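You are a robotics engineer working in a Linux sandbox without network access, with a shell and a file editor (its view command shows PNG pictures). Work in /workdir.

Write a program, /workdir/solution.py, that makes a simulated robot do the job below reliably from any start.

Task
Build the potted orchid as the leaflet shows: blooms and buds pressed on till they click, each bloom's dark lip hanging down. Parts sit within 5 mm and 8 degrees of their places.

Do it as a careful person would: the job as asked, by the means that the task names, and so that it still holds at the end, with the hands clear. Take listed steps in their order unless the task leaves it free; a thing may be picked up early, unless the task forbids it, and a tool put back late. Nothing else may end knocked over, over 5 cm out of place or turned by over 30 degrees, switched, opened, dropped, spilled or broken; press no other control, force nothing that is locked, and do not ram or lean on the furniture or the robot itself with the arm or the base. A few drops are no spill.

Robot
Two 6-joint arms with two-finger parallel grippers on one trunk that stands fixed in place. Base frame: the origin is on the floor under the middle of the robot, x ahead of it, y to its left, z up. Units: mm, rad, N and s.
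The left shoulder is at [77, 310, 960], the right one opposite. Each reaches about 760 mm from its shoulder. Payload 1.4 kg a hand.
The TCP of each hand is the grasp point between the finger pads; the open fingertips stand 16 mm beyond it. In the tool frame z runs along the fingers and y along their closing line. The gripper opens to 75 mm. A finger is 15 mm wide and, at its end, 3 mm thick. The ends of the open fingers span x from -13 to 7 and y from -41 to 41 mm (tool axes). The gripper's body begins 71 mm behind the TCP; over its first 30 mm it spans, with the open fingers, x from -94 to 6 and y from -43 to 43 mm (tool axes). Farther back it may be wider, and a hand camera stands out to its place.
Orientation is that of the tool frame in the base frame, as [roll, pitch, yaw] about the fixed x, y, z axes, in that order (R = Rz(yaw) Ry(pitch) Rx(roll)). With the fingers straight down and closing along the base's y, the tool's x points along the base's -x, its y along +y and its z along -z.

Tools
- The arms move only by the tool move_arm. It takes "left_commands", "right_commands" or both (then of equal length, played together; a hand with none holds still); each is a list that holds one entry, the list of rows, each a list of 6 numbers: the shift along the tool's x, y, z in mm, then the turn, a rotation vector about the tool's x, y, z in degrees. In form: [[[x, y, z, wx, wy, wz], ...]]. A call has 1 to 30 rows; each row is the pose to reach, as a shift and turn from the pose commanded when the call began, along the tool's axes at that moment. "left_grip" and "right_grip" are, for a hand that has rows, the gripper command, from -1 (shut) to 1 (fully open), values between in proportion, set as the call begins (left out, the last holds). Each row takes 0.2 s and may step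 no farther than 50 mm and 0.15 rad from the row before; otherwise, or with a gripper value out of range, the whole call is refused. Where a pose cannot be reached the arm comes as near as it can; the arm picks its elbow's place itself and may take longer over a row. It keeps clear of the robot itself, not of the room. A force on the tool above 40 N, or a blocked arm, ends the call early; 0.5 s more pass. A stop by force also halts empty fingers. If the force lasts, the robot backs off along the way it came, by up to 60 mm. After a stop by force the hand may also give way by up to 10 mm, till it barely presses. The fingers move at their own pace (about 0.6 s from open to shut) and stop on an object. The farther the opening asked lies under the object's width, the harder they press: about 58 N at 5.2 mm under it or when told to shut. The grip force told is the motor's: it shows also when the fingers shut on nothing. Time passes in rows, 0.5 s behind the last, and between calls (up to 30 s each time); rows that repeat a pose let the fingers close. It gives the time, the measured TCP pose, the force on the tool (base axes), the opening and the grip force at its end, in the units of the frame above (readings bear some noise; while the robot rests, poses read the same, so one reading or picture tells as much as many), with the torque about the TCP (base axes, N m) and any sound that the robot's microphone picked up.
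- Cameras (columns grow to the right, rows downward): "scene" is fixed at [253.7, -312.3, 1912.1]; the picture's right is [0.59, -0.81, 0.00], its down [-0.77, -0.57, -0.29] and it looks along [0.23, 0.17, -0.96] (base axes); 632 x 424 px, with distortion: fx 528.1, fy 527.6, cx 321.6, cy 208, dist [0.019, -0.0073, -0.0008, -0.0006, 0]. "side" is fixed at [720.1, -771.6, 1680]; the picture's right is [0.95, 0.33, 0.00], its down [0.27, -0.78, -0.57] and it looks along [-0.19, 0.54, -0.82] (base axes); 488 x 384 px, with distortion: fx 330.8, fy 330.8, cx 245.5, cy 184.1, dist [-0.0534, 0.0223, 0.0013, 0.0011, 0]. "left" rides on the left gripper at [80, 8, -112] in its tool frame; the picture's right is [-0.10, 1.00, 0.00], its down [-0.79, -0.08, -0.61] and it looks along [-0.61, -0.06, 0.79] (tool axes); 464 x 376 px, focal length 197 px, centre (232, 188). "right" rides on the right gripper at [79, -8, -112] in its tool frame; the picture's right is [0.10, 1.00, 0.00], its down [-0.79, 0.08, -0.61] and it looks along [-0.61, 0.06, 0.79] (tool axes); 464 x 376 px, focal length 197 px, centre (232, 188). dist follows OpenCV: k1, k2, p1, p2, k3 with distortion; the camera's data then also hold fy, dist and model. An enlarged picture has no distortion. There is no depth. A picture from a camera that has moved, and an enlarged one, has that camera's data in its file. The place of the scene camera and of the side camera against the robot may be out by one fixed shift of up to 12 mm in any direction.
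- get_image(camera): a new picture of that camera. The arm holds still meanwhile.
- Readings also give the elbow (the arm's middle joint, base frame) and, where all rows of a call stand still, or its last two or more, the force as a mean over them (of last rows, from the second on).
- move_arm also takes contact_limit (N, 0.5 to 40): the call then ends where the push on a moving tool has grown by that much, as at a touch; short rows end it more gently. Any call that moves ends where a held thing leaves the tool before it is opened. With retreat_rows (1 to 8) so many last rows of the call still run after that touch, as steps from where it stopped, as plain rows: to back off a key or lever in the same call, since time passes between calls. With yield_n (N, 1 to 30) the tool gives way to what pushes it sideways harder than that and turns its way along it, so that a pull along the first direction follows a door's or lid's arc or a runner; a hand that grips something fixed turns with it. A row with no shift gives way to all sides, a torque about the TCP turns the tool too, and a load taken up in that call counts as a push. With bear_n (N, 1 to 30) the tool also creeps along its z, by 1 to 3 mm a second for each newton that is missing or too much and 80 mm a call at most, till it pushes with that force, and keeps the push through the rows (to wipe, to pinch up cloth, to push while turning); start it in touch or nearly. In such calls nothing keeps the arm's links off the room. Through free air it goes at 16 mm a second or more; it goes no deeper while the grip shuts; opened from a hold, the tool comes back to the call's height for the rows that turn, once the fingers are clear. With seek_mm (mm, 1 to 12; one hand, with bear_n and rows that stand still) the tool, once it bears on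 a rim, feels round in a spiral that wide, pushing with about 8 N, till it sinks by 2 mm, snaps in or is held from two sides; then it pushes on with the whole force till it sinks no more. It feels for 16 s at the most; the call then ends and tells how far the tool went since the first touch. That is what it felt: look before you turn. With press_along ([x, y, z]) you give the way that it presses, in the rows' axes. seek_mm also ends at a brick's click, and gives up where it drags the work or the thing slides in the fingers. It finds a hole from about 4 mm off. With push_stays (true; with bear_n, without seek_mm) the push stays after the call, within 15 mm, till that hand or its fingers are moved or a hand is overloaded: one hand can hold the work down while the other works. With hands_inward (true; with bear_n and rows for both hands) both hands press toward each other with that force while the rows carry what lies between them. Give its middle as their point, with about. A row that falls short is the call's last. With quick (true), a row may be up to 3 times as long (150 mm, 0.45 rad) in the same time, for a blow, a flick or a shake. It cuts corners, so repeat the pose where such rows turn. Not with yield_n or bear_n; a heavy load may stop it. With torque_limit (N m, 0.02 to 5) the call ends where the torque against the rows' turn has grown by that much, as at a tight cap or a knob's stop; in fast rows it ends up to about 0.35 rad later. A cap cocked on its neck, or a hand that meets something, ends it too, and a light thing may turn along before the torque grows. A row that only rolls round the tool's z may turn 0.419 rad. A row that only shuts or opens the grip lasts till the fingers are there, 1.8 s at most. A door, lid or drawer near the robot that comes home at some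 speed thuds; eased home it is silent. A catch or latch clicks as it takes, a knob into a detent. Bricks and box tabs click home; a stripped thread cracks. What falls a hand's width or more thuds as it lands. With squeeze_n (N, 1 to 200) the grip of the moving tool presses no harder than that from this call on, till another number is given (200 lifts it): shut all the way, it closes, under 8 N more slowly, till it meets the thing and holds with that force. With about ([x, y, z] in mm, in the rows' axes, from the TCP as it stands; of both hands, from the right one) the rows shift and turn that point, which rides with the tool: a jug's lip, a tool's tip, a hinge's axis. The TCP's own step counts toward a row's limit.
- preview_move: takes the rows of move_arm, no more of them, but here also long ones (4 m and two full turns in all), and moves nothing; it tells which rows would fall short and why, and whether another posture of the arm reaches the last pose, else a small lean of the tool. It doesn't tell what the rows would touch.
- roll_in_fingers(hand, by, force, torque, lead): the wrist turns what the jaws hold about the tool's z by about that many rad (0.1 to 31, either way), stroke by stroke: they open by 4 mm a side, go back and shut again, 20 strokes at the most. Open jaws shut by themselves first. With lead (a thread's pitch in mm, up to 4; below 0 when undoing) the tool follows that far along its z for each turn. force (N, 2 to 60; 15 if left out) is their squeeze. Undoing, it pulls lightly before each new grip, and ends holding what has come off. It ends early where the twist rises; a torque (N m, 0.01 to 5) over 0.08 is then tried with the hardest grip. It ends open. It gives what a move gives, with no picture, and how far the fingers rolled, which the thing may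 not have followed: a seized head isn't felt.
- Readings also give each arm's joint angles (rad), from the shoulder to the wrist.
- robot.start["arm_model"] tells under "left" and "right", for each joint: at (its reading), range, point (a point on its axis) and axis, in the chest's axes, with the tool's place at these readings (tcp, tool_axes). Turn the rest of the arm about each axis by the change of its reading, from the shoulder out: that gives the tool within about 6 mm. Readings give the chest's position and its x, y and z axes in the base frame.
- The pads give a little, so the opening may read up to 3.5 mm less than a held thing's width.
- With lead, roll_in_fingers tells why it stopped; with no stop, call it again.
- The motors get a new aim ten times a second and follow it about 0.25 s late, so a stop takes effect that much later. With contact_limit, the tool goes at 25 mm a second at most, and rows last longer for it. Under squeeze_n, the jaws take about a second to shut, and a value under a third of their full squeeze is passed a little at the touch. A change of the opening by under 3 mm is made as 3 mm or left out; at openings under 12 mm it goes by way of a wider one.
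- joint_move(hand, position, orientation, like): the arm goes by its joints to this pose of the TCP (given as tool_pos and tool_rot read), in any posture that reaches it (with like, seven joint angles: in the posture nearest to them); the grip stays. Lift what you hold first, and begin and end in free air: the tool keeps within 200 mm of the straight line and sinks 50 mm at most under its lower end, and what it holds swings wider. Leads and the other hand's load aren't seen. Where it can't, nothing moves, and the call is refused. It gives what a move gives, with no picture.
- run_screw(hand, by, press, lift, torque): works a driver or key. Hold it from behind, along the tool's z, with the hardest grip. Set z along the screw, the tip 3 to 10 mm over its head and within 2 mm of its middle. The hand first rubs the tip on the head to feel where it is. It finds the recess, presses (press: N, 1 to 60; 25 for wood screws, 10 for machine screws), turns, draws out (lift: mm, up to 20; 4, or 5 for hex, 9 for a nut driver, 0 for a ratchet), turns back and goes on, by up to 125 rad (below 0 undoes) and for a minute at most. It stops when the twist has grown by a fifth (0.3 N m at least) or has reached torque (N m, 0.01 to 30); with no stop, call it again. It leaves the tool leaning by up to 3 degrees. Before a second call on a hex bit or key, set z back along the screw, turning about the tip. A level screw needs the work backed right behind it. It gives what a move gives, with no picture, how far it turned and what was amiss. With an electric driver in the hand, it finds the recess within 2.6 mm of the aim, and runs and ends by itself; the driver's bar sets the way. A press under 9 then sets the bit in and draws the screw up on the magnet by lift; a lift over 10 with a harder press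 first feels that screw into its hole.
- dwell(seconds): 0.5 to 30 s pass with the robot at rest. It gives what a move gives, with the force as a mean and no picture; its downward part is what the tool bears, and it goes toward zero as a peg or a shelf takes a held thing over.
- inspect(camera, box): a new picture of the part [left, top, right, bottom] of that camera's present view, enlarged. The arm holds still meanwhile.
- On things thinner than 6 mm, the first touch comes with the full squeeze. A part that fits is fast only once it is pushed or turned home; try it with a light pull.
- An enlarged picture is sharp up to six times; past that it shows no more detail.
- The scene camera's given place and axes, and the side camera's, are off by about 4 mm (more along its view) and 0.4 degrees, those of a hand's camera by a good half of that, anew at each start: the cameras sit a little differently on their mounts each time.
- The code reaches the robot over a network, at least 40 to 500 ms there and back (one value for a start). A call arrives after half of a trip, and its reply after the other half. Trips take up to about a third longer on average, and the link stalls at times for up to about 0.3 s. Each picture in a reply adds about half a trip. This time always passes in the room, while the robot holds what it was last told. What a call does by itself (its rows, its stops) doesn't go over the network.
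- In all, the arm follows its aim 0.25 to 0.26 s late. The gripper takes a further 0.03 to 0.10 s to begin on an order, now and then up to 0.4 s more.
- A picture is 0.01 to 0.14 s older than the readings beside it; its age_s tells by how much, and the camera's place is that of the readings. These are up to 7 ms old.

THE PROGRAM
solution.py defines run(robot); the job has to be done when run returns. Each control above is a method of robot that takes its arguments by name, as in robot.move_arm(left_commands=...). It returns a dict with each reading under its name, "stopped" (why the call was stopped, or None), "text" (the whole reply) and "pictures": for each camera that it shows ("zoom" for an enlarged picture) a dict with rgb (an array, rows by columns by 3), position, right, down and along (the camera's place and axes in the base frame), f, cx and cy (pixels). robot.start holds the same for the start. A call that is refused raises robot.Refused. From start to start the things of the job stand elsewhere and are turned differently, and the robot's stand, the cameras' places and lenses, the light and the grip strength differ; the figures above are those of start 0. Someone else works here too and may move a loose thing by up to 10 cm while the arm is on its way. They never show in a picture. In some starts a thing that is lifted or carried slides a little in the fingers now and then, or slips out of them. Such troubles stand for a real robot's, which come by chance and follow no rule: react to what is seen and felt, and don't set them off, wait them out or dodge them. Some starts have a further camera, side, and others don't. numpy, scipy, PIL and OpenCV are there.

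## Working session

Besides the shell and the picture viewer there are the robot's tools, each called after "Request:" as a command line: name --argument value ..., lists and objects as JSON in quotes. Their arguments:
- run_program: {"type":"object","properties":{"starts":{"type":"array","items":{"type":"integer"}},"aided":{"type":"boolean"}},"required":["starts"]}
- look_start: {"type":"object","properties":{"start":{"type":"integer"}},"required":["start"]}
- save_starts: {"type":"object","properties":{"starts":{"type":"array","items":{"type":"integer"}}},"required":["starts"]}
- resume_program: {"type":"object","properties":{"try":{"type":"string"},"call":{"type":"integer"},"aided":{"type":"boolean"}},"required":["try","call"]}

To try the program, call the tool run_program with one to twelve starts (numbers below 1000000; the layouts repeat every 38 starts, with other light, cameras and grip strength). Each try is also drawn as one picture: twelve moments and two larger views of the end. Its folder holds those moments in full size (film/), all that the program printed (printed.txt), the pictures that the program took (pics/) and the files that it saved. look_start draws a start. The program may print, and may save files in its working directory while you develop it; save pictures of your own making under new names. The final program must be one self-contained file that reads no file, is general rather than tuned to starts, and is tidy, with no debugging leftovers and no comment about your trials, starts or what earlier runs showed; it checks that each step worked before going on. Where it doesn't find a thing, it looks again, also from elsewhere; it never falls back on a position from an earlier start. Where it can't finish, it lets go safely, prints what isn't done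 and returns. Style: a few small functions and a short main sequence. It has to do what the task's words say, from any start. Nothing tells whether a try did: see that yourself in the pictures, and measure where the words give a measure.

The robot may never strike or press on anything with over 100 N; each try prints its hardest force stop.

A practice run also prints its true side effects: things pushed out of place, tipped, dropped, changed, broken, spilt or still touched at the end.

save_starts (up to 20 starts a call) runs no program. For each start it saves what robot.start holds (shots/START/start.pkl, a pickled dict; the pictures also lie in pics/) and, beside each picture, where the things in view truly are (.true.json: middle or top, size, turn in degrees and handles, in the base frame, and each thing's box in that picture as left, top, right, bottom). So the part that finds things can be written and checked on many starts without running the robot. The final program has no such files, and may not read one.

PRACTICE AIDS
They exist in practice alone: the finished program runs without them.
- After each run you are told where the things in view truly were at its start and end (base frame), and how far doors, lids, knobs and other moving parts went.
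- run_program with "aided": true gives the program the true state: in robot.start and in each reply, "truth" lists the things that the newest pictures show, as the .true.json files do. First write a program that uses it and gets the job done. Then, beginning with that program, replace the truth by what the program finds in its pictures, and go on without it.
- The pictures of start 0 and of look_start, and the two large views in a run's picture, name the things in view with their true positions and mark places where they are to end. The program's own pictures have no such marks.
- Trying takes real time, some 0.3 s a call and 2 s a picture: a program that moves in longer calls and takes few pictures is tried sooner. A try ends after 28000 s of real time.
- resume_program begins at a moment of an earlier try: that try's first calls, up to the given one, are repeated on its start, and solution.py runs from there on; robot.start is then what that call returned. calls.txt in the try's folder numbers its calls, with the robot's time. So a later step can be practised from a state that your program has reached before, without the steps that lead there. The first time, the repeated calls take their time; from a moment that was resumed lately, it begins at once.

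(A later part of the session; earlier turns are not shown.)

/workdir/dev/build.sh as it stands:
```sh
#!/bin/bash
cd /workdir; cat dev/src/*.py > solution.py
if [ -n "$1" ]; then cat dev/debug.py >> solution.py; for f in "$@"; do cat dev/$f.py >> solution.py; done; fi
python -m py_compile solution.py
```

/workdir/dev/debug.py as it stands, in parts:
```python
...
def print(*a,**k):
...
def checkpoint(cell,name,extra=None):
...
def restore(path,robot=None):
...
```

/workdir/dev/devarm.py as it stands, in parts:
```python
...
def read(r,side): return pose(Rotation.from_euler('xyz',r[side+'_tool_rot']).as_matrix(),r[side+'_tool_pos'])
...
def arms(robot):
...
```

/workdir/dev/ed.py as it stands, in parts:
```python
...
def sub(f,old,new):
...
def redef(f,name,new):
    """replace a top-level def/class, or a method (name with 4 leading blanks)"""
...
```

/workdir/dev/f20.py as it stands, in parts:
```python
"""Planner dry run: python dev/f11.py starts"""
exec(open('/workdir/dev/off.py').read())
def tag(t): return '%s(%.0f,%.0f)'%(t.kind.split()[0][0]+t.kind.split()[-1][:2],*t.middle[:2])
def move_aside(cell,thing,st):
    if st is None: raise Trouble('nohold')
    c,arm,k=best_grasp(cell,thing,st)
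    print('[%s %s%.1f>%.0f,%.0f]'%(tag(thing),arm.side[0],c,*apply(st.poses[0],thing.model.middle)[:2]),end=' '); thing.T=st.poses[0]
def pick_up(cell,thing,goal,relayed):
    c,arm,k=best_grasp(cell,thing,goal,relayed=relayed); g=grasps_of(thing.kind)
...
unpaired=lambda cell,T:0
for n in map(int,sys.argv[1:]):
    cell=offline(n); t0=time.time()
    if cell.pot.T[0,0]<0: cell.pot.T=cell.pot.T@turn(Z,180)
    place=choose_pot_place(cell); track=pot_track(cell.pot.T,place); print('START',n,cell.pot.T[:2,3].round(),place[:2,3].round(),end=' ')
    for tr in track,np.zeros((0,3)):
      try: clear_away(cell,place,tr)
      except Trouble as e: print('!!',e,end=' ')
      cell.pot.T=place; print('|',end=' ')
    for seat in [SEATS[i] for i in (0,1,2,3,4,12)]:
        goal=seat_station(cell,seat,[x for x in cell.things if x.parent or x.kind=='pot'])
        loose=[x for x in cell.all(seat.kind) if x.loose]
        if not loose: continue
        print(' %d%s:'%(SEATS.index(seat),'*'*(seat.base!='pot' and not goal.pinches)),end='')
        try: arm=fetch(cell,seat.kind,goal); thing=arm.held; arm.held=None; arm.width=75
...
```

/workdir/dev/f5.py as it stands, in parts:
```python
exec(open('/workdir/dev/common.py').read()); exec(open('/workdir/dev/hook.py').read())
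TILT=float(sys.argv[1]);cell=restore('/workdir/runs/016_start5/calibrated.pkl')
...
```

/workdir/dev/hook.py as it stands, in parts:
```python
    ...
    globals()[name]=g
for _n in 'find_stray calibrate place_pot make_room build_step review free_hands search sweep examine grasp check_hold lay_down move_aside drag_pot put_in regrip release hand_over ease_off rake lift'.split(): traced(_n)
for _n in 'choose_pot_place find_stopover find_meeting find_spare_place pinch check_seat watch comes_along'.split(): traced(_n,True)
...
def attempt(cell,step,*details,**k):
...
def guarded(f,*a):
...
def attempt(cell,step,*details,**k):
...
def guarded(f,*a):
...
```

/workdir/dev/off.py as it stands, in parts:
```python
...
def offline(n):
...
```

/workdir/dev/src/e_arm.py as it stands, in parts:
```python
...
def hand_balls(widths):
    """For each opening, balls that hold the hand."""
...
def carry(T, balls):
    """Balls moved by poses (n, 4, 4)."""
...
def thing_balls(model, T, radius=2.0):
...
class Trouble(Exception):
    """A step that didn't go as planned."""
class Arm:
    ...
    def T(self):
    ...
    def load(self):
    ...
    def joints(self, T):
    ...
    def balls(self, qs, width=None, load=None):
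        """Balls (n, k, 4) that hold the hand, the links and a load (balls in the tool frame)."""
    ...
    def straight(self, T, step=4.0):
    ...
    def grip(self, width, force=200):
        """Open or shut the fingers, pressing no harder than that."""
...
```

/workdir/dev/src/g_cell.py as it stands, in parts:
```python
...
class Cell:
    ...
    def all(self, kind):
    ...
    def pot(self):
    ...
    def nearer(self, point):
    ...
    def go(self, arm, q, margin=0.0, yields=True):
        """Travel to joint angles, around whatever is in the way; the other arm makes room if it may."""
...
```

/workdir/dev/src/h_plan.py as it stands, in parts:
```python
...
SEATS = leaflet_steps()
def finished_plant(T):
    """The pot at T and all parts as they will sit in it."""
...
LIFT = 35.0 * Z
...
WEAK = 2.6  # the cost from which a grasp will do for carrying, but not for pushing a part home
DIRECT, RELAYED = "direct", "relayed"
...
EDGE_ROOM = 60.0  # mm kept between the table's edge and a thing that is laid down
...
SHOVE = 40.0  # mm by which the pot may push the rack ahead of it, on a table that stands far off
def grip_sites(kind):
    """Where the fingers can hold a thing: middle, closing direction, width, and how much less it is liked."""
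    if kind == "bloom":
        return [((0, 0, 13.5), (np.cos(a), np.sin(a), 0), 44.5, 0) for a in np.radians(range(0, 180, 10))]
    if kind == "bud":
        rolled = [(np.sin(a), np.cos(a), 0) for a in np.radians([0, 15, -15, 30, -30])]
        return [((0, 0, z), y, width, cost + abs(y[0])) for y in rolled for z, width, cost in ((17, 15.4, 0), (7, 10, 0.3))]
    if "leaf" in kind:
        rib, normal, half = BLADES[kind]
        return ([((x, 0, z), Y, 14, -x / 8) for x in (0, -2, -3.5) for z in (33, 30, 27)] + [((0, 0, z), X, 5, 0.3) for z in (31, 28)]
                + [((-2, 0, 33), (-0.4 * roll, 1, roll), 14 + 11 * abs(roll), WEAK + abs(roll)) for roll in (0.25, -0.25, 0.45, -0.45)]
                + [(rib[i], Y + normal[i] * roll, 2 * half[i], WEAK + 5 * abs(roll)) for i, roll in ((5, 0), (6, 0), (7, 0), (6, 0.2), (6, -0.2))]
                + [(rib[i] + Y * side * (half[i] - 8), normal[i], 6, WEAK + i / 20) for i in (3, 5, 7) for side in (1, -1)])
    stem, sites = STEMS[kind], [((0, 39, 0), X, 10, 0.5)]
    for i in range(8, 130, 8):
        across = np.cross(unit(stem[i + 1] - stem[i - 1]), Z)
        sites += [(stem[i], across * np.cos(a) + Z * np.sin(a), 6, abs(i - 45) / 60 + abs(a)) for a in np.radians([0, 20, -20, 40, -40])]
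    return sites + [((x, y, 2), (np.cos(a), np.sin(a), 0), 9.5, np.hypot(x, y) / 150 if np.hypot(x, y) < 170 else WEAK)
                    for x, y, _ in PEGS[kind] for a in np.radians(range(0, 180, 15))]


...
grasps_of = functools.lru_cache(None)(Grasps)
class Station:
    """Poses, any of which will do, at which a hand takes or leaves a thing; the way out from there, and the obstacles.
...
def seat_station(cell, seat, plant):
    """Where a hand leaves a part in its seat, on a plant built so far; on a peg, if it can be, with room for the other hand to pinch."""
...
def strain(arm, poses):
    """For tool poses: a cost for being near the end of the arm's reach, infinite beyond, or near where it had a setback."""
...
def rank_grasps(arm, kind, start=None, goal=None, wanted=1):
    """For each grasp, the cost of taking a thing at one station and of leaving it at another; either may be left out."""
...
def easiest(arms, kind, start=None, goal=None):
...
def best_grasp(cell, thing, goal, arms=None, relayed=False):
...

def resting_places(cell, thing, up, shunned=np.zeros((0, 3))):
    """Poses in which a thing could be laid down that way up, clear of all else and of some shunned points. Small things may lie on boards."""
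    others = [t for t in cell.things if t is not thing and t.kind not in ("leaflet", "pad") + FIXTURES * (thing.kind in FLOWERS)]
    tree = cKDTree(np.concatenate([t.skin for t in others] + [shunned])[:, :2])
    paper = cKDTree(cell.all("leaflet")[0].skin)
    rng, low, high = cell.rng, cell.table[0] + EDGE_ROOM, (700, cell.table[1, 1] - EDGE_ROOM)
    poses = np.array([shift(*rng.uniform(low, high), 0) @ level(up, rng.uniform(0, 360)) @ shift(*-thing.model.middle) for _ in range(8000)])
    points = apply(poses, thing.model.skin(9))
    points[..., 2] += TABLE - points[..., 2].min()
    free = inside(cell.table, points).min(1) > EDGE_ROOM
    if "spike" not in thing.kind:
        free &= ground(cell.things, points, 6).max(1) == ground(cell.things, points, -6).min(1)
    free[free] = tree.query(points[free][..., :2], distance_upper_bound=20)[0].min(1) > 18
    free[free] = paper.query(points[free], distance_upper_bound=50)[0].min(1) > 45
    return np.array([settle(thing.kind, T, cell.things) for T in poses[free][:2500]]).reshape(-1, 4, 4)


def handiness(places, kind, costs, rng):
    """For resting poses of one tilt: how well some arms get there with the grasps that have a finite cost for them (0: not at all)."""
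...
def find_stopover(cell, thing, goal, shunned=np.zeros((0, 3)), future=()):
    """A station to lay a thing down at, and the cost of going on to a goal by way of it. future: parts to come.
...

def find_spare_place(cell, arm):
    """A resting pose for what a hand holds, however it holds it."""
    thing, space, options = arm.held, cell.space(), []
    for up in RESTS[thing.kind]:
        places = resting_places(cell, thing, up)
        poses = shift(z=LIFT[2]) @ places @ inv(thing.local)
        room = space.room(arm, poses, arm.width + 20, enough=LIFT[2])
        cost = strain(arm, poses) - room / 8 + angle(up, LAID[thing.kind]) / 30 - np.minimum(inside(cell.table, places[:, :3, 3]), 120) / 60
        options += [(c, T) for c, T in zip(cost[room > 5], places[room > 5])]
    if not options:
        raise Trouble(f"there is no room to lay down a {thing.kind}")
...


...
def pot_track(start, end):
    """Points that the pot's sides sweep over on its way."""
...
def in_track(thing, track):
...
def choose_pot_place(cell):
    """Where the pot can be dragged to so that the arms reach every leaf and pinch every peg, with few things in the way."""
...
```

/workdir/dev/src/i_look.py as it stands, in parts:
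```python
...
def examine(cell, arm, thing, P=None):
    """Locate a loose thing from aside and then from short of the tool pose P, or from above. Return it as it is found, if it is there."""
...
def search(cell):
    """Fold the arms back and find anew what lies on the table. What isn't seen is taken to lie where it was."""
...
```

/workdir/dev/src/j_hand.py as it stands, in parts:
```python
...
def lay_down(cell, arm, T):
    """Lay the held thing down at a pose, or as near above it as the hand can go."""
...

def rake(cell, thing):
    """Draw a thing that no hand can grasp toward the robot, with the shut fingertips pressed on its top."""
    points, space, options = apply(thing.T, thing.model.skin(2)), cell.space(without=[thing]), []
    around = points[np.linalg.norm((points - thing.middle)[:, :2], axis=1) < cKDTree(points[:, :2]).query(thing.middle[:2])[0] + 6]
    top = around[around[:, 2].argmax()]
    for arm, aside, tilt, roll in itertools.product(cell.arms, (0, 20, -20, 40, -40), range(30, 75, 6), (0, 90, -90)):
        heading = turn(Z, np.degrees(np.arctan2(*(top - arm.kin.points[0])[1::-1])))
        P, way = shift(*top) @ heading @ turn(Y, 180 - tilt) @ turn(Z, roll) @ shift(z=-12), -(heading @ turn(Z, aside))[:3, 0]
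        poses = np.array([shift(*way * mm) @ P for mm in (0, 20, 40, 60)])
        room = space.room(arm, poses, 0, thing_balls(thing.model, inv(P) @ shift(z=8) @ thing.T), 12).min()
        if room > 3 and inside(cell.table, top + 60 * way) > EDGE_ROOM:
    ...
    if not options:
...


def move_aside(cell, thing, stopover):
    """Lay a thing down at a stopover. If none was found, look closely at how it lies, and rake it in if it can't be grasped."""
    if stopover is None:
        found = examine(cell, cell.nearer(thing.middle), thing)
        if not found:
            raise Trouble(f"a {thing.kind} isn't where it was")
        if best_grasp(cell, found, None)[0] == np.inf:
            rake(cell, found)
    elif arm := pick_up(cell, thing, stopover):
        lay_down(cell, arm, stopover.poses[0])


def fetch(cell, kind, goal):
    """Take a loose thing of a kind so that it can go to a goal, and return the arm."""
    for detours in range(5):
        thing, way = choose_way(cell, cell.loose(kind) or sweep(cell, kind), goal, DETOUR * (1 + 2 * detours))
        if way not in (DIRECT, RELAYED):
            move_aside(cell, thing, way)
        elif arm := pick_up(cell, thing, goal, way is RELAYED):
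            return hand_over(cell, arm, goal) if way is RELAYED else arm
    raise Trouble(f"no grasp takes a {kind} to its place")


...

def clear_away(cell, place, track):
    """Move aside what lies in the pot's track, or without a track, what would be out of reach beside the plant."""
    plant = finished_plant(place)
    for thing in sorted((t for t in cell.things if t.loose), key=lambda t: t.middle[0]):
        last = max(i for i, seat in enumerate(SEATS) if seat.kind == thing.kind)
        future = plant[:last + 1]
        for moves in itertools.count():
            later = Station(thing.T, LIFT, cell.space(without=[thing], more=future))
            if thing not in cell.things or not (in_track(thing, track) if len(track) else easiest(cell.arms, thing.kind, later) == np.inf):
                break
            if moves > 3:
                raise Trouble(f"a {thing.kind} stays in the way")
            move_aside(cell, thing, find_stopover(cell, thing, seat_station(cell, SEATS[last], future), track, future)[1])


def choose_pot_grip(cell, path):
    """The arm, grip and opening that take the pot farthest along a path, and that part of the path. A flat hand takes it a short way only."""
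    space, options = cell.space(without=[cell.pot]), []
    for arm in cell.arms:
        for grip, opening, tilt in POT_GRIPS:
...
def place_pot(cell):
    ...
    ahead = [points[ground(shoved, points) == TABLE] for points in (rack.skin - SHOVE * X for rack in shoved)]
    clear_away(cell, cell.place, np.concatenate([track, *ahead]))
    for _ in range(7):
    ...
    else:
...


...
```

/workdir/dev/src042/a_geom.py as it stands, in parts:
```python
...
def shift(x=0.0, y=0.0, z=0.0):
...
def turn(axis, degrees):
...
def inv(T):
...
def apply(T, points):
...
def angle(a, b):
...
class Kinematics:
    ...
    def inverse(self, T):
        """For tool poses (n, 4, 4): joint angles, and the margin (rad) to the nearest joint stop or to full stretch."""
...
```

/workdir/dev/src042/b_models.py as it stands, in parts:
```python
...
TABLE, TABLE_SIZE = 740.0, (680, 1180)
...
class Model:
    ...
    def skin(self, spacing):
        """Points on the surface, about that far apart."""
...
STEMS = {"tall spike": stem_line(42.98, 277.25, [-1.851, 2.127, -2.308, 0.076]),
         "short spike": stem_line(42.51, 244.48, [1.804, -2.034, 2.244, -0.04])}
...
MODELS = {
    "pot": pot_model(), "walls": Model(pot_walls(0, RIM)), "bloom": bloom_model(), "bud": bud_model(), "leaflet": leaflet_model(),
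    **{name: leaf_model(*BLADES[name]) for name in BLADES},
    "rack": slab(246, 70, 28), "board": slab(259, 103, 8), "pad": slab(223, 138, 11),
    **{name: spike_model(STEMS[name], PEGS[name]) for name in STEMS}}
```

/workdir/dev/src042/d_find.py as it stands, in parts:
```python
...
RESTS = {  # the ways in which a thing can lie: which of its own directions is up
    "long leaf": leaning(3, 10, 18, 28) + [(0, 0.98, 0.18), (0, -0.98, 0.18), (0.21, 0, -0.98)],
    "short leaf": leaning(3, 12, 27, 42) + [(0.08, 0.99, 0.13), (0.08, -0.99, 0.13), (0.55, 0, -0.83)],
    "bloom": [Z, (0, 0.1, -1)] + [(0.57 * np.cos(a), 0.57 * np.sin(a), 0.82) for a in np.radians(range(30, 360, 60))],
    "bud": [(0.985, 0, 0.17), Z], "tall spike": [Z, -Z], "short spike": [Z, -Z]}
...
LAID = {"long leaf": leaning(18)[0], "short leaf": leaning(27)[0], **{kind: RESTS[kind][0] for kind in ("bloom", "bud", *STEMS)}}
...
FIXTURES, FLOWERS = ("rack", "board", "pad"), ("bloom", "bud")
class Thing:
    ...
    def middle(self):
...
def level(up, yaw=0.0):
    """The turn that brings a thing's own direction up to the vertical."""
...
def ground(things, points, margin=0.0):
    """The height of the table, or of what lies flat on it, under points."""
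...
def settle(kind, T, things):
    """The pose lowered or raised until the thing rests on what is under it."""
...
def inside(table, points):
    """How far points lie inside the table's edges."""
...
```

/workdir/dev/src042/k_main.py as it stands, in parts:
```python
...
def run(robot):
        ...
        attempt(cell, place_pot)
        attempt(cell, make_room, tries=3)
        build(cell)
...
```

```bash
cd /workdir; export OMP_NUM_THREADS=1 OPENBLAS_NUM_THREADS=1
cat > /tmp/e3.py <<'EOF'
import sys; sys.path.insert(0,'/workdir/dev')
from ed import *
sub('h','''def find_spare_place(cell, arm):''','''def choose_rake(cell, thing):
    """An arm, its tool pose with the shut fingertips on top of a thing, and the stroke that draws the thing nearer."""
    points, space, options = apply(thing.T, thing.model.skin(2)), cell.space(without=[thing]), []
    off_middle = np.linalg.norm((points - thing.middle)[:, :2], axis=1)
    top = max(points[off_middle < off_middle.min() + 4], key=lambda point: point[2])
    for arm, aside, tilt, roll in itertools.product(cell.arms, (0, 20, -20, 40, -40), range(30, 75, 6), (0, 90, -90)):
        heading = turn(Z, np.degrees(np.arctan2(*(top - arm.kin.points[0])[1::-1])))
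        P, stroke = shift(*top) @ heading @ turn(Y, 180 - tilt) @ turn(Z, roll) @ shift(z=-12), apply(heading @ turn(Z, aside), -60 * X)
        poses = np.array([shift(*stroke * share) @ P for share in np.linspace(0, 1, 4)])
        room = space.room(arm, poses, 0, thing_balls(thing.model, inv(P) @ shift(z=8) @ thing.T), 12).min()
        if room > 3 and inside(cell.table, top + stroke) > EDGE_ROOM:
            options.append((strain(arm, P) - room / 12 + abs(aside) / 60, arm, P, stroke))
    if not options:
        raise Trouble(f"no hand gets hold of a {thing.kind}")
    return min(options, key=lambda option: option[0])[1:]


def find_spare_place(cell, arm):''')
redef('j','rake','''
def rake(cell, thing):
    """Draw a thing that no hand can grasp toward the robot, and see where it has got to."""
    arm, P, stroke = choose_rake(cell, thing)
    arm.grip(0)
    cell.go(arm, arm.joints(shift(z=25) @ P))
    for move in -8 * Z, stroke - 8 * Z, stroke + 30 * Z:
        arm.straight(shift(*move) @ P, 3.0)
    search(cell)
''')
redef('j','clear_away','''
def clear_away(cell, place, track):
    """Move aside what lies in the pot's track, or without a track, what would be out of reach beside the plant."""
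    plant, last = finished_plant(place), {seat.kind: i for i, seat in enumerate(SEATS)}

    def hinders(thing):
        if len(track):
            return in_track(thing, track)
        later = cell.space(without=[thing], more=plant[:last[thing.kind] + 1])
        return easiest(cell.arms, thing.kind, Station(thing.T, LIFT, later)) == np.inf

    for _ in range(14):
        thing = next(filter(hinders, sorted((t for t in cell.things if t.loose), key=lambda t: t.middle[0])), None)
        if thing is None:
            return
        future = plant[:last[thing.kind] + 1]
        move_aside(cell, thing, find_stopover(cell, thing, seat_station(cell, SEATS[last[thing.kind]], future), track, future)[1])
    raise Trouble(f"a {thing.kind} stays in the way")
''')
for f in 'f11','f20':
    sub('/workdir/dev/%s.py'%f,"""    if st is None: raise Trouble('nohold')
""","""    if st is None:
        if best_grasp(cell,thing,None)[0]<np.inf: raise Trouble('nostopover')
        arm,P,s=choose_rake(cell,thing); print('[rake %s %s t%.0f]'%(tag(thing),arm.side[0],angle(P[:3,2],-Z)),end=' '); thing.T=shift(*s*0.8)@thing.T; return
""")
    sub('/workdir/dev/%s.py'%f,"""track=pot_track(cell.pot.T,place); print(""","""track=pot_track(cell.pot.T,place)
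    shoved=[r for r in cell.all("rack") if (ground([r],track)>TABLE).any()]; track=np.concatenate([track]+[p[ground(shoved,p)==TABLE] for p in (r.skin-SHOVE*X for r in shoved)]); print('shove'*len(shoved),""")
    sub('/workdir/dev/%s.py'%f,"""      cell.pot.T=place; print('|',end=' ')
""","""      cell.pot.T=place; print('|',end=' ')
      for r in shoved if len(tr) else ():
        for t in cell.things:
            if t.loose and ground([r],t.T[None,:3,3])[0]>TABLE: t.T=shift(-35)@t.T
        r.T=shift(-35)@r.T
""")
EOF
python /tmp/e3.py; dev/build.sh
(python dev/f11.py 21 > /tmp/a.txt 2>&1 &) ; python dev/f20.py 4 15 > /tmp/b.txt 2>&1; sleep 120; cat /tmp/a.txt /tmp/b.txt
```

```text
shove START 21 [682.  33.] [ 528. -125.] [sle(406,9) r0.4>581,-368] !! no hand gets hold of a bud | !! no hand gets hold of a bud |  0:r0.3 1:[lle(484,-40) l0.3>641,457] [lle(641,457) l0.3>574,69] [lle(574,69) l0.3>622,78] [lle(622,78) l0.2>567,108] [lle(567,108) l0.2>593,57] !! no grasp takes a long leaf to its place  2:r0.4 3:r1.1 4:l2.4{a87} 5:l1.7 6:l0.1 7:l0.5 8:l0.3 9:l1.1 10:l1.7 11:[bbu(476,462) l0.7>540,93] r2.3 12:r3.6{a89} 13:[bbl(441,-338) r0.9>510,117] l1.8 14:[bbl(489,-488) r1.2>503,119] l1.6 15:[bbl(589,-510) r1.6>494,179] l0.4 16:!! no hand gets hold of a bloom  17:!! no hand gets hold of a bloom  18:!! no hand gets hold of a bud  time 312
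d 0.033 value 0.079 13s
    [ 550. -145.] -10 unpaired 0.121 value 0.077 13s
    [522. -55.] 0 unpaired 0.052 value 0.074 20s
0 346.0 [530. -85.] -10 0s 195s
 START 4 [593. 111.] [486. -85.] [bbl(519,-27) l0.6>496,470] [ssp(563,-218) r0.8>604,-307] [lle(636,-43) r0.0>664,-433] | [bbl(456,-173) r1.3>384,-11] |  0:r2.1 1:[lle(664,-433) r0.3>509,151] [lle(509,151) l0.4>496,117] r2.1 2:l0.3 3:[sle(399,86) r3.4>542,-434] r0.5 4:l2.7{a103} 12:r0.7 time 135
 START 15 [632.  76.] [512. -65.] [sle(441,-49) r2.6>558,-266] [lle(461,19) r0.3>620,-409] [bbl(643,-39) r2.2>442,241] | |  0:r0.3 1:[lle(620,-409) r0.7>566,141] [lle(566,141) l0.4>537,192] [lle(537,192) l0.1>527,192] [lle(527,192) l0.0>534,163] [lle(534,163) l0.3>537,142] !! no grasp takes a long leaf to its place  2:r0.4 3:r1.1 4:l1.6 12:r2.7{a96} time 114
```

```bash
cd /workdir; export OMP_NUM_THREADS=1 OPENBLAS_NUM_THREADS=1
cat > dev/f24.py <<'EOF'
exec(open('/workdir/dev/off.py').read())
def fam(kind,c,d=25):
    g=grasps_of(kind); k=np.argsort(c)[:np.isfinite(c).sum()]; seen=[]
    for j in k:
        if all(angle(g.T[j][:3,2],g.T[s][:3,2])>d or abs(g.T[j][:3,1]@g.T[s][:3,1])<0.7 or g.T[j][:3,0]@g.T[s][:3,0]<0 for s in seen): seen.append(j)
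    return '%d: '%len(k)+' '.join('%.1f p%s z%s x%s;'%(c[j],apply(g.T[j],9*Z).round(0),g.T[j][:3,2].round(1),g.T[j][:3,0].round(1)) for j in seen[:7])
if __name__=='__main__':
  for n,place in (21,shift(528,-125,740)@turn(Z,-10)),(15,shift(512,-65,740)),(15,shift(512,-65,740)@turn(Z,-5)):
    cell=offline(n); plant=finished_plant(place); print(n,place[:2,3],np.degrees(np.arcsin(place[1,0])).round())
    for i in 1,:
      goal=seat_station(cell,SEATS[i],plant[:i+1])
      for arm in cell.arms: print('  seat',i,arm.side,fam(SEATS[i].kind,rank_grasps(arm,SEATS[i].kind,goal=goal,wanted=1000),12))
    print([(t.kind,t.middle.round(),t.T[2,:3].round(2)) for t in cell.things if t.loose and ('leaf' in t.kind or t.kind=='bud')])
EOF
python dev/f24.py
```

```text
21 [ 528. -125.] -10.0
  seat 1 left 0: 
  seat 1 right 37: 1.0 p[-6.  0. 32.] z[-0.4  0.  -0.9] x[ 0.9  0.  -0.4]; 1.8 p[-4.  0. 31.] z[-0.2  0.  -1. ] x[ 1.   0.  -0.2];
[('long leaf', array([519., -40., 768.]), array([-0.05, -0.01,  1.  ])), ('long leaf', array([519.,  96., 768.]), array([-0.04, -0.01,  1.  ])), ('short leaf', array([406.,   9., 749.]), array([-0.45, -0.  ,  0.89])), ('short leaf', array([500.,  28., 768.]), array([-0.06, -0.  ,  1.  ])), ('bud', array([ 428., -132.,  747.]), array([ 0.99, -0.  ,  0.16])), ('bud', array([476., 462., 747.]), array([0.98, 0.  , 0.17]))]
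15 [512. -65.] 0.0
  seat 1 left 0: 
  seat 1 right 54: 1.0 p[-6.  0. 32.] z[-0.4  0.  -0.9] x[ 0.9  0.  -0.4]; 1.1 p[-4.  0. 31.] z[-0.2  0.  -1. ] x[ 1.   0.  -0.2];
[('long leaf', array([461., 152., 768.]), array([-0.08,  0.  ,  1.  ])), ('long leaf', array([461.,  19., 768.]), array([-0.06,  0.02,  1.  ])), ('short leaf', array([442.,  85., 768.]), array([-0.06,  0.01,  1.  ])), ('short leaf', array([441., -49., 768.]), array([-0.06,  0.01,  1.  ])), ('bud', array([390., 493., 747.]), array([0.99, 0.  , 0.17])), ('bud', array([ 421., -333.,  755.]), array([ 0.99, -0.  ,  0.17]))]
15 [512. -65.] -5.0
  seat 1 left 0: 
  seat 1 right 55: 0.8 p[-6.  0. 32.] z[-0.4  0.  -0.9] x[ 0.9  0.  -0.4]; 1.1 p[-4.  0. 31.] z[-0.2  0.  -1. ] x[ 1.   0.  -0.2];
[('long leaf', array([461., 152., 768.]), array([-0.08,  0.  ,  1.  ])), ('long leaf', array([461.,  19., 768.]), array([-0.06,  0.02,  1.  ])), ('short leaf', array([442.,  85., 768.]), array([-0.06,  0.01,  1.  ])), ('short leaf', array([441., -49., 768.]), array([-0.06,  0.01,  1.  ])), ('bud', array([390., 493., 747.]), array([0.99, 0.  , 0.17])), ('bud', array([ 421., -333.,  755.]), array([ 0.99, -0.  ,  0.17]))]
```

```bash
cd /workdir; export OMP_NUM_THREADS=1 OPENBLAS_NUM_THREADS=1
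cat > dev/f28.py <<'EOF'
__name__='x'
exec(open('/workdir/dev/f24.py').read())
cell=offline(15); place=shift(512,-65,740); cell.pot.T=place
plant=finished_plant(place); goal=seat_station(cell,SEATS[1],plant[:2]); kind='long leaf'
a,b=cell.all(kind); a.parent=cell.pot; a.local=SEATS[0].T
for t in cell.things:
    if t.loose and t is not b and in_track(t,pot_track(shift(632,76,740),place)): t.T=shift(0,2000)@t.T
onward=rank_grasps(cell.arms[1],kind,goal=goal,wanted=300)
for up in LAID[kind],RESTS[kind][0],RESTS[kind][1]:
    t0=time.time(); poses=resting_places(cell,b,up); h=handiness(poses,kind,{cell.arms[1]:onward},cell.rng)
    print(np.round(up,2),len(poses),(h>0).sum(),h.max(),time.time()-t0)
    g=grasps_of(kind); w=np.flatnonzero(np.isfinite(onward)); balls=carry(poses[0]@g.T[w],hand_balls(g.opening[w])); print(((balls[...,2]-balls[...,3]).min(1)-apply(poses[0],MODELS[kind].vertices)[:,2].min()).round())
    for T in poses[np.argsort(-h)[:8]]:
        print('   ',T[:3,3].round(),np.degrees(np.arctan2(T[1,0],T[0,0])).round(),easiest([cell.arms[1]],kind,Station(T,LIFT,cell.space(without=[b])),goal))
print([(t.kind,t.middle.round()) for t in cell.things if t.kind in FIXTURES])
EOF
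python dev/f28.py
```

```text
[-0.31  0.    0.95] 701 67 9.171202649443353 1.2486224174499512
[27. 23. 27. 23. 23. 24. 20. 24. 20. 21. 17. 21. 17. 27. 23. 27. 23. 27. 23. 24. 25. 20. 24. 20. 24. 21. 22. 18. 21. 18. 21. 18. 24. 28. 24. 27. 24. 27. 24. 24. 25. 21. 25. 21. 25. 21. 25. 21. 22.
 18. 22. 18. 22. 18.]
    [ 519. -444.  740.] 176.0 0.9699677040394497
    [ 520. -434.  740.] 180.0 0.9699677040394497
    [ 561. -455.  740.] -180.0 0.9699677040394497
    [ 514. -413.  740.] -157.0 0.9699677040394497
    [ 526. -436.  740.] -171.0 0.9699677040394497
    [ 567. -454.  740.] 179.0 0.9699677040394497
    [ 578. -207.  740.] -108.0 1.039520399095039
    [ 621. -323.  740.] 138.0 0.9699677040394497
[-0.05  0.    1.  ] 784 62 8.465262133120499 1.163771390914917
[29. 24. 28. 24. 24. 26. 21. 25. 21. 23. 18. 22. 18. 29. 24. 28. 24. 28. 24. 24. 26. 21. 25. 21. 25. 21. 23. 18. 22. 18. 22. 18. 24. 28. 24. 28. 24. 28. 24. 24. 26. 21. 25. 21. 25. 21. 25. 21. 23.
 18. 22. 18. 22. 18.]
    [ 515. -442.  740.] -169.0 0.9699677040394497
    [ 516. -438.  740.] -175.0 0.9699677040394497
    [ 521. -458.  740.] 169.0 0.9699677040394497
    [ 527. -451.  740.] 172.0 0.9699677040394497
    [ 529. -452.  740.] 158.0 0.9699677040394497
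    [ 554. -465.  740.] 170.0 0.9699677040394497
    [ 542. -326.  740.] 79.0 1.5115629070820849
    [ 559. -308.  740.] 87.0 1.76352856233286
[-0.17  0.    0.98] 691 65 9.171202649443353 1.1605451107025146
[28. 24. 28. 24. 24. 25. 21. 25. 21. 22. 18. 22. 18. 28. 24. 28. 24. 28. 24. 24. 25. 21. 25. 21. 25. 21. 22. 18. 22. 18. 22. 18. 24. 28. 24. 28. 24. 28. 24. 24. 26. 21. 25. 21. 25. 21. 25. 21. 23.
 18. 22. 18. 22. 18.]
    [ 521. -441.  740.] 173.0 0.9699677040394497
    [ 540. -452.  740.] 163.0 0.9699677040394497
    [ 544. -451.  740.] 162.0 0.9699677040394497
    [ 544. -238.  740.] -87.0 1.4163484835480722
    [ 564. -219.  740.] -102.0 1.2153612263426739
    [ 565. -223.  740.] -101.0 1.3046487837420522
    [ 595. -256.  740.] -124.0 1.1502595008375796
    [ 564. -308.  740.] 96.0 1.64381667084841
[('pad', array([632., 372., 745.])), ('board', array([448., 341., 744.])), ('pad', array([ 707., -263.,  745.])), ('board', array([ 459., -251.,  744.])), ('rack', array([418.,  50., 754.]))]
```

```bash
cd /workdir; export OMP_NUM_THREADS=1 OPENBLAS_NUM_THREADS=1
cat > dev/f29.py <<'EOF'
src=open('/workdir/dev/f20.py').read()
head,tail=src.split("for n in map(int")
exec(head)
_fs=find_stopover; N=[0]
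def find_stopover(cell,thing,goal,*a):
    r=_fs(cell,thing,goal,*a); print('\n   stopover',tag(thing),thing.T[2,:3].round(2),'yaw %.0f'%np.degrees(np.arctan2(thing.T[1,0],thing.T[0,0])),'cost %.1f'%r[0],r[1] and r[1].poses[0][2,:3].round(2),end=' ')
    N[0]+=1; pickle.dump(([(t.kind,t.T,t.parent is not None) for t in cell.things],cell.things.index(thing)),open('/tmp/st%d.pkl'%N[0],'wb'))
    return r
exec("for n in map(int"+tail)
EOF
python dev/f29.py 15
```

```text
 START 15 [632.  76.] [512. -65.] 
   stopover sle(441,-49) [-0.06  0.01  1.  ] yaw 0 cost 2.4 [-0.45  0.    0.89] [sle(441,-49) r2.6>558,-266] 
   stopover lle(461,19) [-0.06  0.02  1.  ] yaw 0 cost 20.0 [-0.31  0.    0.95] [lle(461,19) r0.3>620,-409] 
   stopover bbl(643,-39) [-0.01 -0.    1.  ] yaw -44 cost 1.3 [0. 0. 1.] [bbl(643,-39) r2.2>442,241] | |  0:r0.3 1:
   stopover lle(620,-409) [-0.31  0.    0.95] yaw -64 cost 20.0 [-0.31  0.    0.95] [lle(620,-409) r0.7>566,141] 
   stopover lle(566,141) [-0.31  0.    0.95] yaw 12 cost 20.0 [-0.31  0.    0.95] [lle(566,141) l0.4>537,192] 
   stopover lle(537,192) [-0.31  0.    0.95] yaw -87 cost 20.0 [-0.31  0.    0.95] [lle(537,192) l0.1>527,192] 
   stopover lle(527,192) [-0.31  0.    0.95] yaw 58 cost 20.0 [-0.31  0.    0.95] [lle(527,192) l0.0>534,163] 
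   stopover lle(534,163) [-0.31  0.    0.95] yaw -82 cost 20.0 [-0.31  0.    0.95] [lle(534,163) l0.3>537,142] !! no grasp takes a long leaf to its place  2:r0.4 3:r1.1 4:l1.6 12:
   stopover ssp(672,-230) [-0.  0.  1.] yaw -127 cost 3.3 [0. 0. 1.] r2.7{a96} time 133
```

```bash
cd /workdir; export OMP_NUM_THREADS=1 OPENBLAS_NUM_THREADS=1; sed -n 75,82p dev/src/d_find.py
cat > /tmp/e4.py <<'EOF'
import sys; sys.path.insert(0,'/workdir/dev')
from ed import *
sub('h','''        return [((0, 0, z), y, width, cost + abs(y[0])) for y in rolled for z, width, cost in ((17, 15.4, 0), (7, 10, 0.3))]
''','''        return ([((0, 0, z), y, width, cost + abs(y[0])) for y in rolled for z, width, cost in ((17, 15.4, 0), (7, 10, 0.3))]
                + [((0, 0, 13.5), Z, 27, WEAK + 1)])
''')
redef('h','resting_places','''
def resting_places(cell, thing, up, shunned=np.zeros((0, 3))):
    """Poses in which a thing could be laid down that way up, clear of all else and of some shunned points; not on a board's edge."""
    flat = ("leaflet", "pad") if thing.kind in STEMS else ("leaflet", "pad", "board")
    tree = cKDTree(np.concatenate([t.skin for t in cell.things if t is not thing and t.kind not in flat] + [shunned])[:, :2])
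    paper = cKDTree(cell.all("leaflet")[0].skin)
    rng, low, high = cell.rng, cell.table[0] + EDGE_ROOM, (700, cell.table[1, 1] - EDGE_ROOM)
    poses = np.array([shift(*rng.uniform(low, high), 0) @ level(up, rng.uniform(0, 360)) @ shift(*-thing.model.middle) for _ in range(8000)])
    points = apply(poses, thing.model.skin(9))
    points[..., 2] += TABLE - points[..., 2].min()
    free, feet = inside(cell.table, points).min(1) > EDGE_ROOM, points[:, points[0, :, 2] < TABLE + 10]
    if thing.kind not in STEMS:
        free &= (ground(cell.things, feet, 7) == ground(cell.things, feet, -7)).all(1)
    free[free] = tree.query(points[free][..., :2], distance_upper_bound=20)[0].min(1) > 18
    free[free] = paper.query(points[free], distance_upper_bound=50)[0].min(1) > 45
    return np.array([settle(thing.kind, T, cell.things) for T in poses[free][:2500]]).reshape(-1, 4, 4)
''')
sub('h','''    """An arm, its tool pose with the shut fingertips on top of a thing, and the stroke that draws the thing nearer."""''',
'''    """An arm, its tool pose with the shut fingertips on top of a thing, and the stroke that draws the thing nearer; or None."""''')
sub('h','''    if not options:
        raise Trouble(f"no hand gets hold of a {thing.kind}")
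    return min(options, key=lambda option: option[0])[1:]
''','''    return min(options, key=lambda option: option[0])[1:] if options else None
''')
redef('j','rake','''
def rake(cell, arm, P, stroke):
    """Draw a thing along with the shut fingertips pressed on it, and see where it has got to."""
    arm.grip(0)
    cell.go(arm, arm.joints(shift(z=25) @ P))
    for move in -8 * Z, stroke - 8 * Z, stroke + 30 * Z:
        arm.straight(shift(*move) @ P, 3.0)
    search(cell)
''')
redef('j','move_aside','''
def move_aside(cell, thing, stopover):
    """Lay a thing down at a stopover. If none was found, look closely, and rake in what can't be grasped. Tell whether to go on."""
    if stopover is None:
        planned = best_grasp(cell, thing, None)[0] < np.inf
        thing = examine(cell, cell.nearer(thing.middle), thing)
        if not thing or best_grasp(cell, thing, None)[0] < np.inf:
            return not (thing and planned)
        if not (way := choose_rake(cell, thing)):
            return False
        rake(cell, *way)
    elif arm := pick_up(cell, thing, stopover):
        lay_down(cell, arm, stopover.poses[0])
    return True
''')
sub('j','''        if way not in (DIRECT, RELAYED):
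            move_aside(cell, thing, way)
''','''        if way not in (DIRECT, RELAYED):
            if not move_aside(cell, thing, way):
                raise Trouble(f"no hand gets hold of a {kind}")
''')
redef('j','clear_away','''
def clear_away(cell, track=np.zeros((0, 3))):
    """Move aside what lies in the pot's track or would be out of reach beside it; without a track, beside the plant."""
    plant, last, stuck = finished_plant(cell.place if len(track) else cell.pot.T), {seat.kind: i for i, seat in enumerate(SEATS)}, []

    def hinders(thing):
        later = cell.space(without=[thing, cell.pot], more=plant[:1 if len(track) else last[thing.kind] + 1])
        return in_track(thing, track) or easiest(cell.arms, thing.kind, Station(thing.T, LIFT, later)) == np.inf

    for _ in range(14):
        thing = next(filter(hinders, sorted((t for t in cell.things if t.loose and t not in stuck), key=lambda t: t.middle[0])), None)
        if thing is None:
            break
        future = plant[:last[thing.kind] + 1]
        if not move_aside(cell, thing, find_stopover(cell, thing, seat_station(cell, SEATS[last[thing.kind]], future), track, future)[1]):
            stuck.append(thing)
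    if any(t.loose and in_track(t, track) for t in cell.things):
        raise Trouble("something stays in the pot's way")
''')
sub('j','clear_away(cell, cell.place, np.concatenate([track, *ahead]))','clear_away(cell, np.concatenate([track, *ahead]))')
redef('k','make_room','')
sub('k','attempt(cell, make_room, tries=3)','attempt(cell, clear_away, tries=3)')
sub('/workdir/dev/hook.py','place_pot make_room','place_pot clear_away')
for f in 'f11','f20':
    sub('/workdir/dev/%s.py'%f,"""        if best_grasp(cell,thing,None)[0]<np.inf: raise Trouble('nostopover')
        arm,P,s=choose_rake(cell,thing); print('[rake %s %s t%.0f]'%(tag(thing),arm.side[0],angle(P[:3,2],-Z)),end=' '); thing.T=shift(*s*0.8)@thing.T; return
""","""        if best_grasp(cell,thing,None)[0]<np.inf: print('[nostopover %s]'%tag(thing),end=' '); return False
        if not (w:=choose_rake(cell,thing)): print('[stuck %s]'%tag(thing),end=' '); return False
        arm,P,s=w; print('[rake %s %s t%.0f]'%(tag(thing),arm.side[0],angle(P[:3,2],-Z)),end=' '); thing.T=shift(*s*0.8)@thing.T; return True
""")
    sub('/workdir/dev/%s.py'%f,"thing.T=st.poses[0]\n","thing.T=st.poses[0]; return True\n")
    sub('/workdir/dev/%s.py'%f,"clear_away(cell,place,tr)","clear_away(cell,tr)")
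    sub('/workdir/dev/%s.py'%f,"place=choose_pot_place(cell);","place=cell.place=cached_place(cell,n);")
open('/workdir/dev/off.py','a').write('''
def cached_place(cell,n):
    p=f'/tmp/place{n}{sys.argv[0][-6:-3]}.pkl'
    if not os.path.exists(p): pickle.dump(choose_pot_place(cell),open(p,'wb'))
    return pickle.load(open(p,'rb'))
''')
EOF
python /tmp/e4.py; dev/build.sh
(python dev/f11.py 21 > /tmp/a.txt 2>&1 &) ; python dev/f20.py 4 15 > /tmp/b.txt 2>&1; sleep 130; cat /tmp/a.txt /tmp/b.txt
```

```text
    if "leaf" in kind and T[2, 2] > 0.975 and T[0, 0] > 0.9 and ground(things, T[None, :3, 3])[0] > TABLE + 14:
        return shift(z=TABLE + 3 - T[2, 3]) @ T
    if "leaf" in kind:
        points = points[points[:, 2] < points[:, 2].min() + 4]
        return shift(z=ground(things, points).min() - points[:, 2].min()) @ T
    if "spike" in kind:
        return shift(z=ground(things, points).max() - points[:, 2].min()) @ T
    return shift(z=ground(things, T[None, :3, 3])[0] - points[:, 2].min()) @ T
shove START 21 [682.  33.] [ 528. -125.] [sle(406,9) r0.1>522,-370] [bbu(428,-132) l5.3>521,346] [lle(519,-40) r1.0>531,-258] [bbl(669,-91) r5.9>485,240] [stuck bbl(760,-93)] | [stuck bbl(760,-93)] |  0:r0.3 1:r1.7 2:r0.4 3:r1.1 4:l2.4{a76} 5:l1.7 6:l0.1 7:l0.6 8:l0.3 9:l0.5 10:l1.3 11:[bbu(476,462) l0.7>523,115] r2.4 12:r3.6{a83} 13:l1.5 14:[bbl(441,-338) r1.0>495,163] l0.8 15:[bbl(489,-488) r1.0>482,169] l0.3 16:[bbl(589,-510) r1.5>489,176] l0.3 17:[stuck bbl(760,-93)] !! no hand gets hold of a bloom  18:l3.8 time 294
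 START 4 [593. 111.] [486. -85.] [bbl(519,-27) l0.6>514,324] [ssp(563,-218) r1.5>600,-341] [lle(636,-43) r1.2>411,-392] | [bbl(456,-173) l2.0>410,471] |  0:r2.1 1:r0.5 2:l0.3 3:[sle(399,86) r2.6>387,-393] r0.5 4:l2.7{a98} 12:r0.5 time 131
 START 15 [632.  76.] [512. -65.] [sle(441,-49) r1.0>479,-382] [lle(461,19) r0.3>537,-288] [bbl(643,-39) r2.2>427,269] | |  0:r0.3 1:r2.1 2:r0.4 3:r1.3 4:l1.6 12:r2.7{a96} time 91
```

```bash
cd /workdir; export OMP_NUM_THREADS=1 OPENBLAS_NUM_THREADS=1
cat > dev/f30.py <<'EOF'
exec(open('/workdir/dev/off.py').read())
cell=offline(21); bl=sorted(cell.all('bloom'),key=lambda t:-t.middle[0]); thing=bl[0]; cell.things.remove(bl[1]); cell.things=[t for t in cell.things if not('leaf' in t.kind and t.kind!='leaflet' and t.middle[1]<0)]
print(thing.T, cell.all('leaflet')[0].T[:2], [a.kin.base[:3,3] for a in cell.arms], cell.arms[1].kin.points[0])
points, space = apply(thing.T, thing.model.skin(2)), cell.space(without=[thing])
off_middle = np.linalg.norm((points - thing.middle)[:, :2], axis=1)
top = max(points[off_middle < off_middle.min() + 4], key=lambda point: point[2]); print(top)
arm=cell.arms[1]
for tilt in range(54,80,4):
  for roll in 0,90,-90,60,-60:
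    heading = turn(Z, np.degrees(np.arctan2(*(top - arm.kin.points[0])[1::-1])))
    P, stroke = shift(*top) @ heading @ turn(Y, 180 - tilt) @ turn(Z, roll) @ shift(z=-12), apply(heading, -60 * X)
    poses = np.array([shift(*stroke * share) @ P for share in np.linspace(0, 1, 4)])
    print(tilt,roll,arm.kin.inverse(poses)[1],space.room(arm,poses,0,None,12),space.room(arm, poses, 0, thing_balls(thing.model, inv(P) @ shift(z=8) @ thing.T), 12))
EOF
python dev/f30.py
```

```text
[[  0.95   0.33   0.   759.58]
 [ -0.33   0.95  -0.01 -92.99]
 [ -0.01   0.01   1.   739.99]
 [  0.     0.     0.     1.  ]] [[  0.98   0.2    0.   821.74]
 [ -0.2    0.98   0.    92.61]] [array([ 7.33,  9.78, -2.53]), array([-8.51, -9.41,  0.71])] [  59.9 -299.9  919.1]
[759.72 -92.86 758.29]
54 0 [-0.13 -0.08  0.07  0.17] [-99.   -99.     8.98   8.98] [-99.   -99.     6.03   6.03]
54 90 [-0.07  0.08  0.18  0.25] [-99.    12.    12.    11.77] [-99.     6.03   6.03   6.03]
54 -90 [-0.08  0.08  0.18  0.24] [-99.   -11.46  -5.54  11.31] [-99.   -11.46  -5.54   6.04]
54 60 [-0.1  -0.05  0.13  0.21] [-99. -99.  12.  12.] [-99.   -99.     6.03   6.03]
54 -60 [-0.11 -0.05  0.13  0.21] [-99.   -99.    -7.69   8.26] [-99.   -99.    -7.69   6.04]
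58 0 [-0.1  -0.03  0.14  0.21] [-99.   -99.    -2.21  -2.21] [-99.   -99.    -2.21  -2.21]
58 90 [-0.05  0.13  0.21  0.27] [-99.     7.95   8.06   9.09] [-99.     6.03   6.03   6.03]
58 -90 [-0.06  0.12  0.21  0.27] [-99.   -12.03  -1.91  12.  ] [-99.   -12.03  -1.91   6.05]
58 60 [-0.08  0.08  0.18  0.24] [-99.  12.  12.  12.] [-99.     6.03   6.03   6.03]
58 -60 [-0.08  0.07  0.17  0.24] [-99.    -8.24  -5.69  11.17] [-99.    -8.24  -5.69   6.04]
62 0 [-0.07  0.09  0.18  0.25] [-99.   -13.38 -13.38 -13.38] [-99.   -13.38 -13.38 -13.38]
62 90 [0.04 0.16 0.23 0.29] [-99.     3.67   4.09   6.52] [-99.     3.67   4.09   6.03]
62 -90 [0.04 0.15 0.23 0.28] [-99.   -12.73   1.03  12.  ] [-99.   -12.73   1.03   6.05]
62 60 [-0.06  0.13  0.21  0.27] [-99.  12.  12.  12.] [-99.     6.03   6.03   6.03]
62 -60 [-0.06  0.12  0.2   0.27] [-99.    -9.07  -2.24  12.  ] [-99.    -9.07  -2.24   6.05]
66 0 [-0.05  0.13  0.21  0.27] [-99.   -24.48 -24.48 -24.48] [-99.   -24.48 -24.48 -24.48]
66 90 [0.08 0.18 0.24 0.3 ] [-3.42 -0.63  0.1   3.96] [-3.42 -0.63  0.1   3.96]
66 -90 [0.07 0.17 0.24 0.29] [-12.05 -12.73   2.73  12.  ] [-12.05 -12.73   2.73   6.05]
66 60 [0.04 0.16 0.23 0.29] [-99.     9.39   9.39   9.39] [-99.     6.04   6.04   6.03]
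66 -60 [0.04 0.15 0.23 0.28] [-99.    -9.63   1.32   9.4 ] [-99.    -9.63   1.32   6.05]
70 0 [0.06 0.17 0.24 0.29] [-35.45 -35.45 -35.45 -35.45] [-35.45 -35.45 -35.45 -35.45]
70 90 [0.1  0.19 0.25 0.3 ] [-9.26 -5.13 -3.75  1.62] [-9.26 -5.13 -3.75  1.62]
70 -90 [0.09 0.18 0.25 0.3 ] [-12.03 -11.07   4.51   6.  ] [-12.03 -11.07   4.51   6.  ]
70 60 [0.08 0.18 0.24 0.3 ] [-0.61 -0.61 -0.62 -0.62] [-3.18 -0.61 -0.62 -0.62]
70 -60 [0.08 0.17 0.24 0.3 ] [ -9.32 -10.11  -0.6   -0.6 ] [ -9.32 -10.11  -0.6   -0.6 ]
74 0 [0.1  0.19 0.25 0.31] [-46.24 -46.24 -46.24 -46.24] [-46.24 -46.24 -46.24 -46.24]
74 90 [0.1  0.19 0.25 0.3 ] [-10.61 -10.2   -7.12  -0.87] [-10.61 -10.2   -7.12  -0.87]
74 -90 [0.1  0.19 0.25 0.3 ] [-12.03  -8.99  -0.86  -0.86] [-12.03  -8.99  -0.86  -0.86]
74 60 [0.1  0.19 0.25 0.31] [-10.61 -10.61 -10.61 -10.61] [-10.61 -10.61 -10.61 -10.61]
74 -60 [0.1  0.19 0.25 0.3 ] [-10.59 -10.59 -10.59 -10.59] [-10.59 -10.59 -10.59 -10.59]
78 0 [0.12 0.2  0.26 0.31] [-56.8 -56.8 -56.8 -56.8] [-56.8 -56.8 -56.8 -56.8]
78 90 [0.1  0.19 0.25 0.3 ] [-15.68 -14.93  -9.03  -7.69] [-15.68 -14.93  -9.03  -7.69]
78 -90 [0.1  0.18 0.25 0.3 ] [-12.2   -7.68  -7.68  -7.68] [-12.2   -7.68  -7.68  -7.68]
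78 60 [0.11 0.19 0.26 0.31] [-20.54 -20.54 -20.54 -20.54] [-20.54 -20.54 -20.54 -20.54]
78 -60 [0.11 0.19 0.25 0.31] [-20.53 -20.53 -20.53 -20.53] [-20.53 -20.53 -20.53 -20.53]
```

```bash
cd /workdir; export OMP_NUM_THREADS=1 OPENBLAS_NUM_THREADS=1
cat > /tmp/e5.py <<'EOF'
import sys; sys.path.insert(0,'/workdir/dev')
from ed import *
sub('h','itertools.product(cell.arms, (0, 20, -20, 40, -40), range(30, 75, 6), (0, 90, -90))','itertools.product(cell.arms, (0, 20, -20, 40, -40), (30, 42, *range(52, 72, 2)), (0, 60, -60, 75, -75, 90, -90))')
sub('h','@ turn(Z, roll) @ shift(z=-12), apply(heading','@ turn(Z, roll) @ shift(z=-14), apply(heading')
sub('h','options.append((strain(arm, P) - room / 12 + abs(aside) / 60, arm, P, stroke))','options.append((min(strain(arm, P), 2) - room / 12 + abs(aside) / 60, arm, P, stroke))')
EOF
python /tmp/e5.py
cat >> dev/f30.py <<'EOF'
t0=time.time(); w=choose_rake(cell,thing); print(w, time.time()-t0, w and w[0].kin.inverse(w[1])[1])
EOF
python dev/f30.py | tail -5
cat > dev/x20.py <<'EOF'


def go_on(cell):
    cell.place=pickle.load(open('/tmp/place21f11.pkl','rb'))
    LIMIT['troubles']=5
    attempt(cell,place_pot,tries=4); checkpoint(cell,'c_placed')
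def run(robot):
    cell=restore('/workdir/runs/042_start21/c_place_pot.pkl',robot)
    guarded(go_on,cell)
EOF
grep CHECKPOINT runs/042_start21/log.txt runs/042_start23/log.txt | head -12; sed -n '/take left long leaf/,+3p;/take right long leaf/,+3p' runs/042_start23/log.txt | head -20
```

```text
78 90 [0.1  0.19 0.25 0.3 ] [-15.68 -14.93  -9.03  -7.69] [-15.68 -14.93  -9.03  -7.69]
78 -90 [0.1  0.18 0.25 0.3 ] [-12.2   -7.68  -7.68  -7.68] [-12.2   -7.68  -7.68  -7.68]
78 60 [0.11 0.19 0.26 0.31] [-20.54 -20.54 -20.54 -20.54] [-20.54 -20.54 -20.54 -20.54]
78 -60 [0.11 0.19 0.25 0.31] [-20.53 -20.53 -20.53 -20.53] [-20.53 -20.53 -20.53 -20.53]
None 1.3136706352233887 None
runs/042_start21/log.txt:CHECKPOINT c_prepare call 0 t 0 pics 0 cpu 1 real 0
runs/042_start21/log.txt:CHECKPOINT c_calibrate call 11 t 8 pics 9 cpu 9 real 27
runs/042_start21/log.txt:CHECKPOINT c_place_pot call 61 t 155 pics 29 cpu 26 real 139
runs/042_start21/log.txt:CHECKPOINT c_make_room call 161 t 272 pics 100 cpu 485 real 1100
runs/042_start21/log.txt:CHECKPOINT c_build_step01 call 213 t 646 pics 130 cpu 559 real 1320
runs/042_start21/log.txt:CHECKPOINT c_build_step00 call 256 t 728 pics 147 cpu 565 real 1392
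runs/042_start21/log.txt:CHECKPOINT c_end call 368 t 846 pics 237 cpu 598 real 1536
runs/042_start23/log.txt:CHECKPOINT c_prepare call 0 t 0 pics 0 cpu 0 real 0
runs/042_start23/log.txt:CHECKPOINT c_calibrate call 11 t 11 pics 9 cpu 9 real 29
runs/042_start23/log.txt:CHECKPOINT c_place_pot call 61 t 167 pics 29 cpu 27 real 150
runs/042_start23/log.txt:CHECKPOINT c_make_room call 104 t 272 pics 39 cpu 83 real 359
runs/042_start23/log.txt:CHECKPOINT c_build_step00 call 104 t 272 pics 39 cpu 106 real 405
   [73|222] take right long leaf tcp in thing [49.   1.8 61.1] z [ 0.67  0.01 -0.74] y [-0.    1.    0.01] tilt 39
  [74|225] check_hold right
   [75|225] locate True long leaf 0.82 [-1.7 -0.8 -1.2 -0.9  4.5  1.1]
  [75|225] lay_down right T[ 474. -285.  740.]
  [114|313] take right long leaf tcp in thing [-7.8 -0.7 35.1] z [ 0.91  0.   -0.4 ] y [0.   1.   0.01] tilt 47
 [115|316] check_hold right
  [116|316] locate True long leaf 0.75 [ 0.8  0.1 -2.6 -0.  -1.  -0.5]
 [117|321] put_in right #0 long leaf
   [153|394] take right long leaf tcp in thing [-2.1  1.5 39.6] z [ 0.2   0.01 -0.98] y [ 0.   -1.   -0.01] tilt 9
  [154|396] check_hold right
   [155|396] locate True long leaf 0.93 [-0.5 -0.2  0.6 -0.4  0.3  0.1]
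  [155|396] lay_down right T[ 597. -241.  740.]
  [210|499] take right long leaf tcp in thing [-2.2  0.  40.9] z [-0.5  -0.   -0.86] y [ 0. -1.  0.] tilt 13
 [211|502] check_hold right
  [212|502] locate True long leaf 0.69 [ 2.5 -1.6 -1.9 -1.7 -2.6 -1.1]
 [213|508] put_in right #1 long leaf
  [384|752] take right long leaf tcp in thing [-3.1  2.7 36.1] z [-0.    0.01 -1.  ] y [-0.   -1.   -0.01] tilt 19
 [385|755] check_hold right
  [386|755] locate True long leaf 0.93 [-1.7  0.  -0.1  0.3  0.5  0.4]
 [387|759] put_in right #1 long leaf
```

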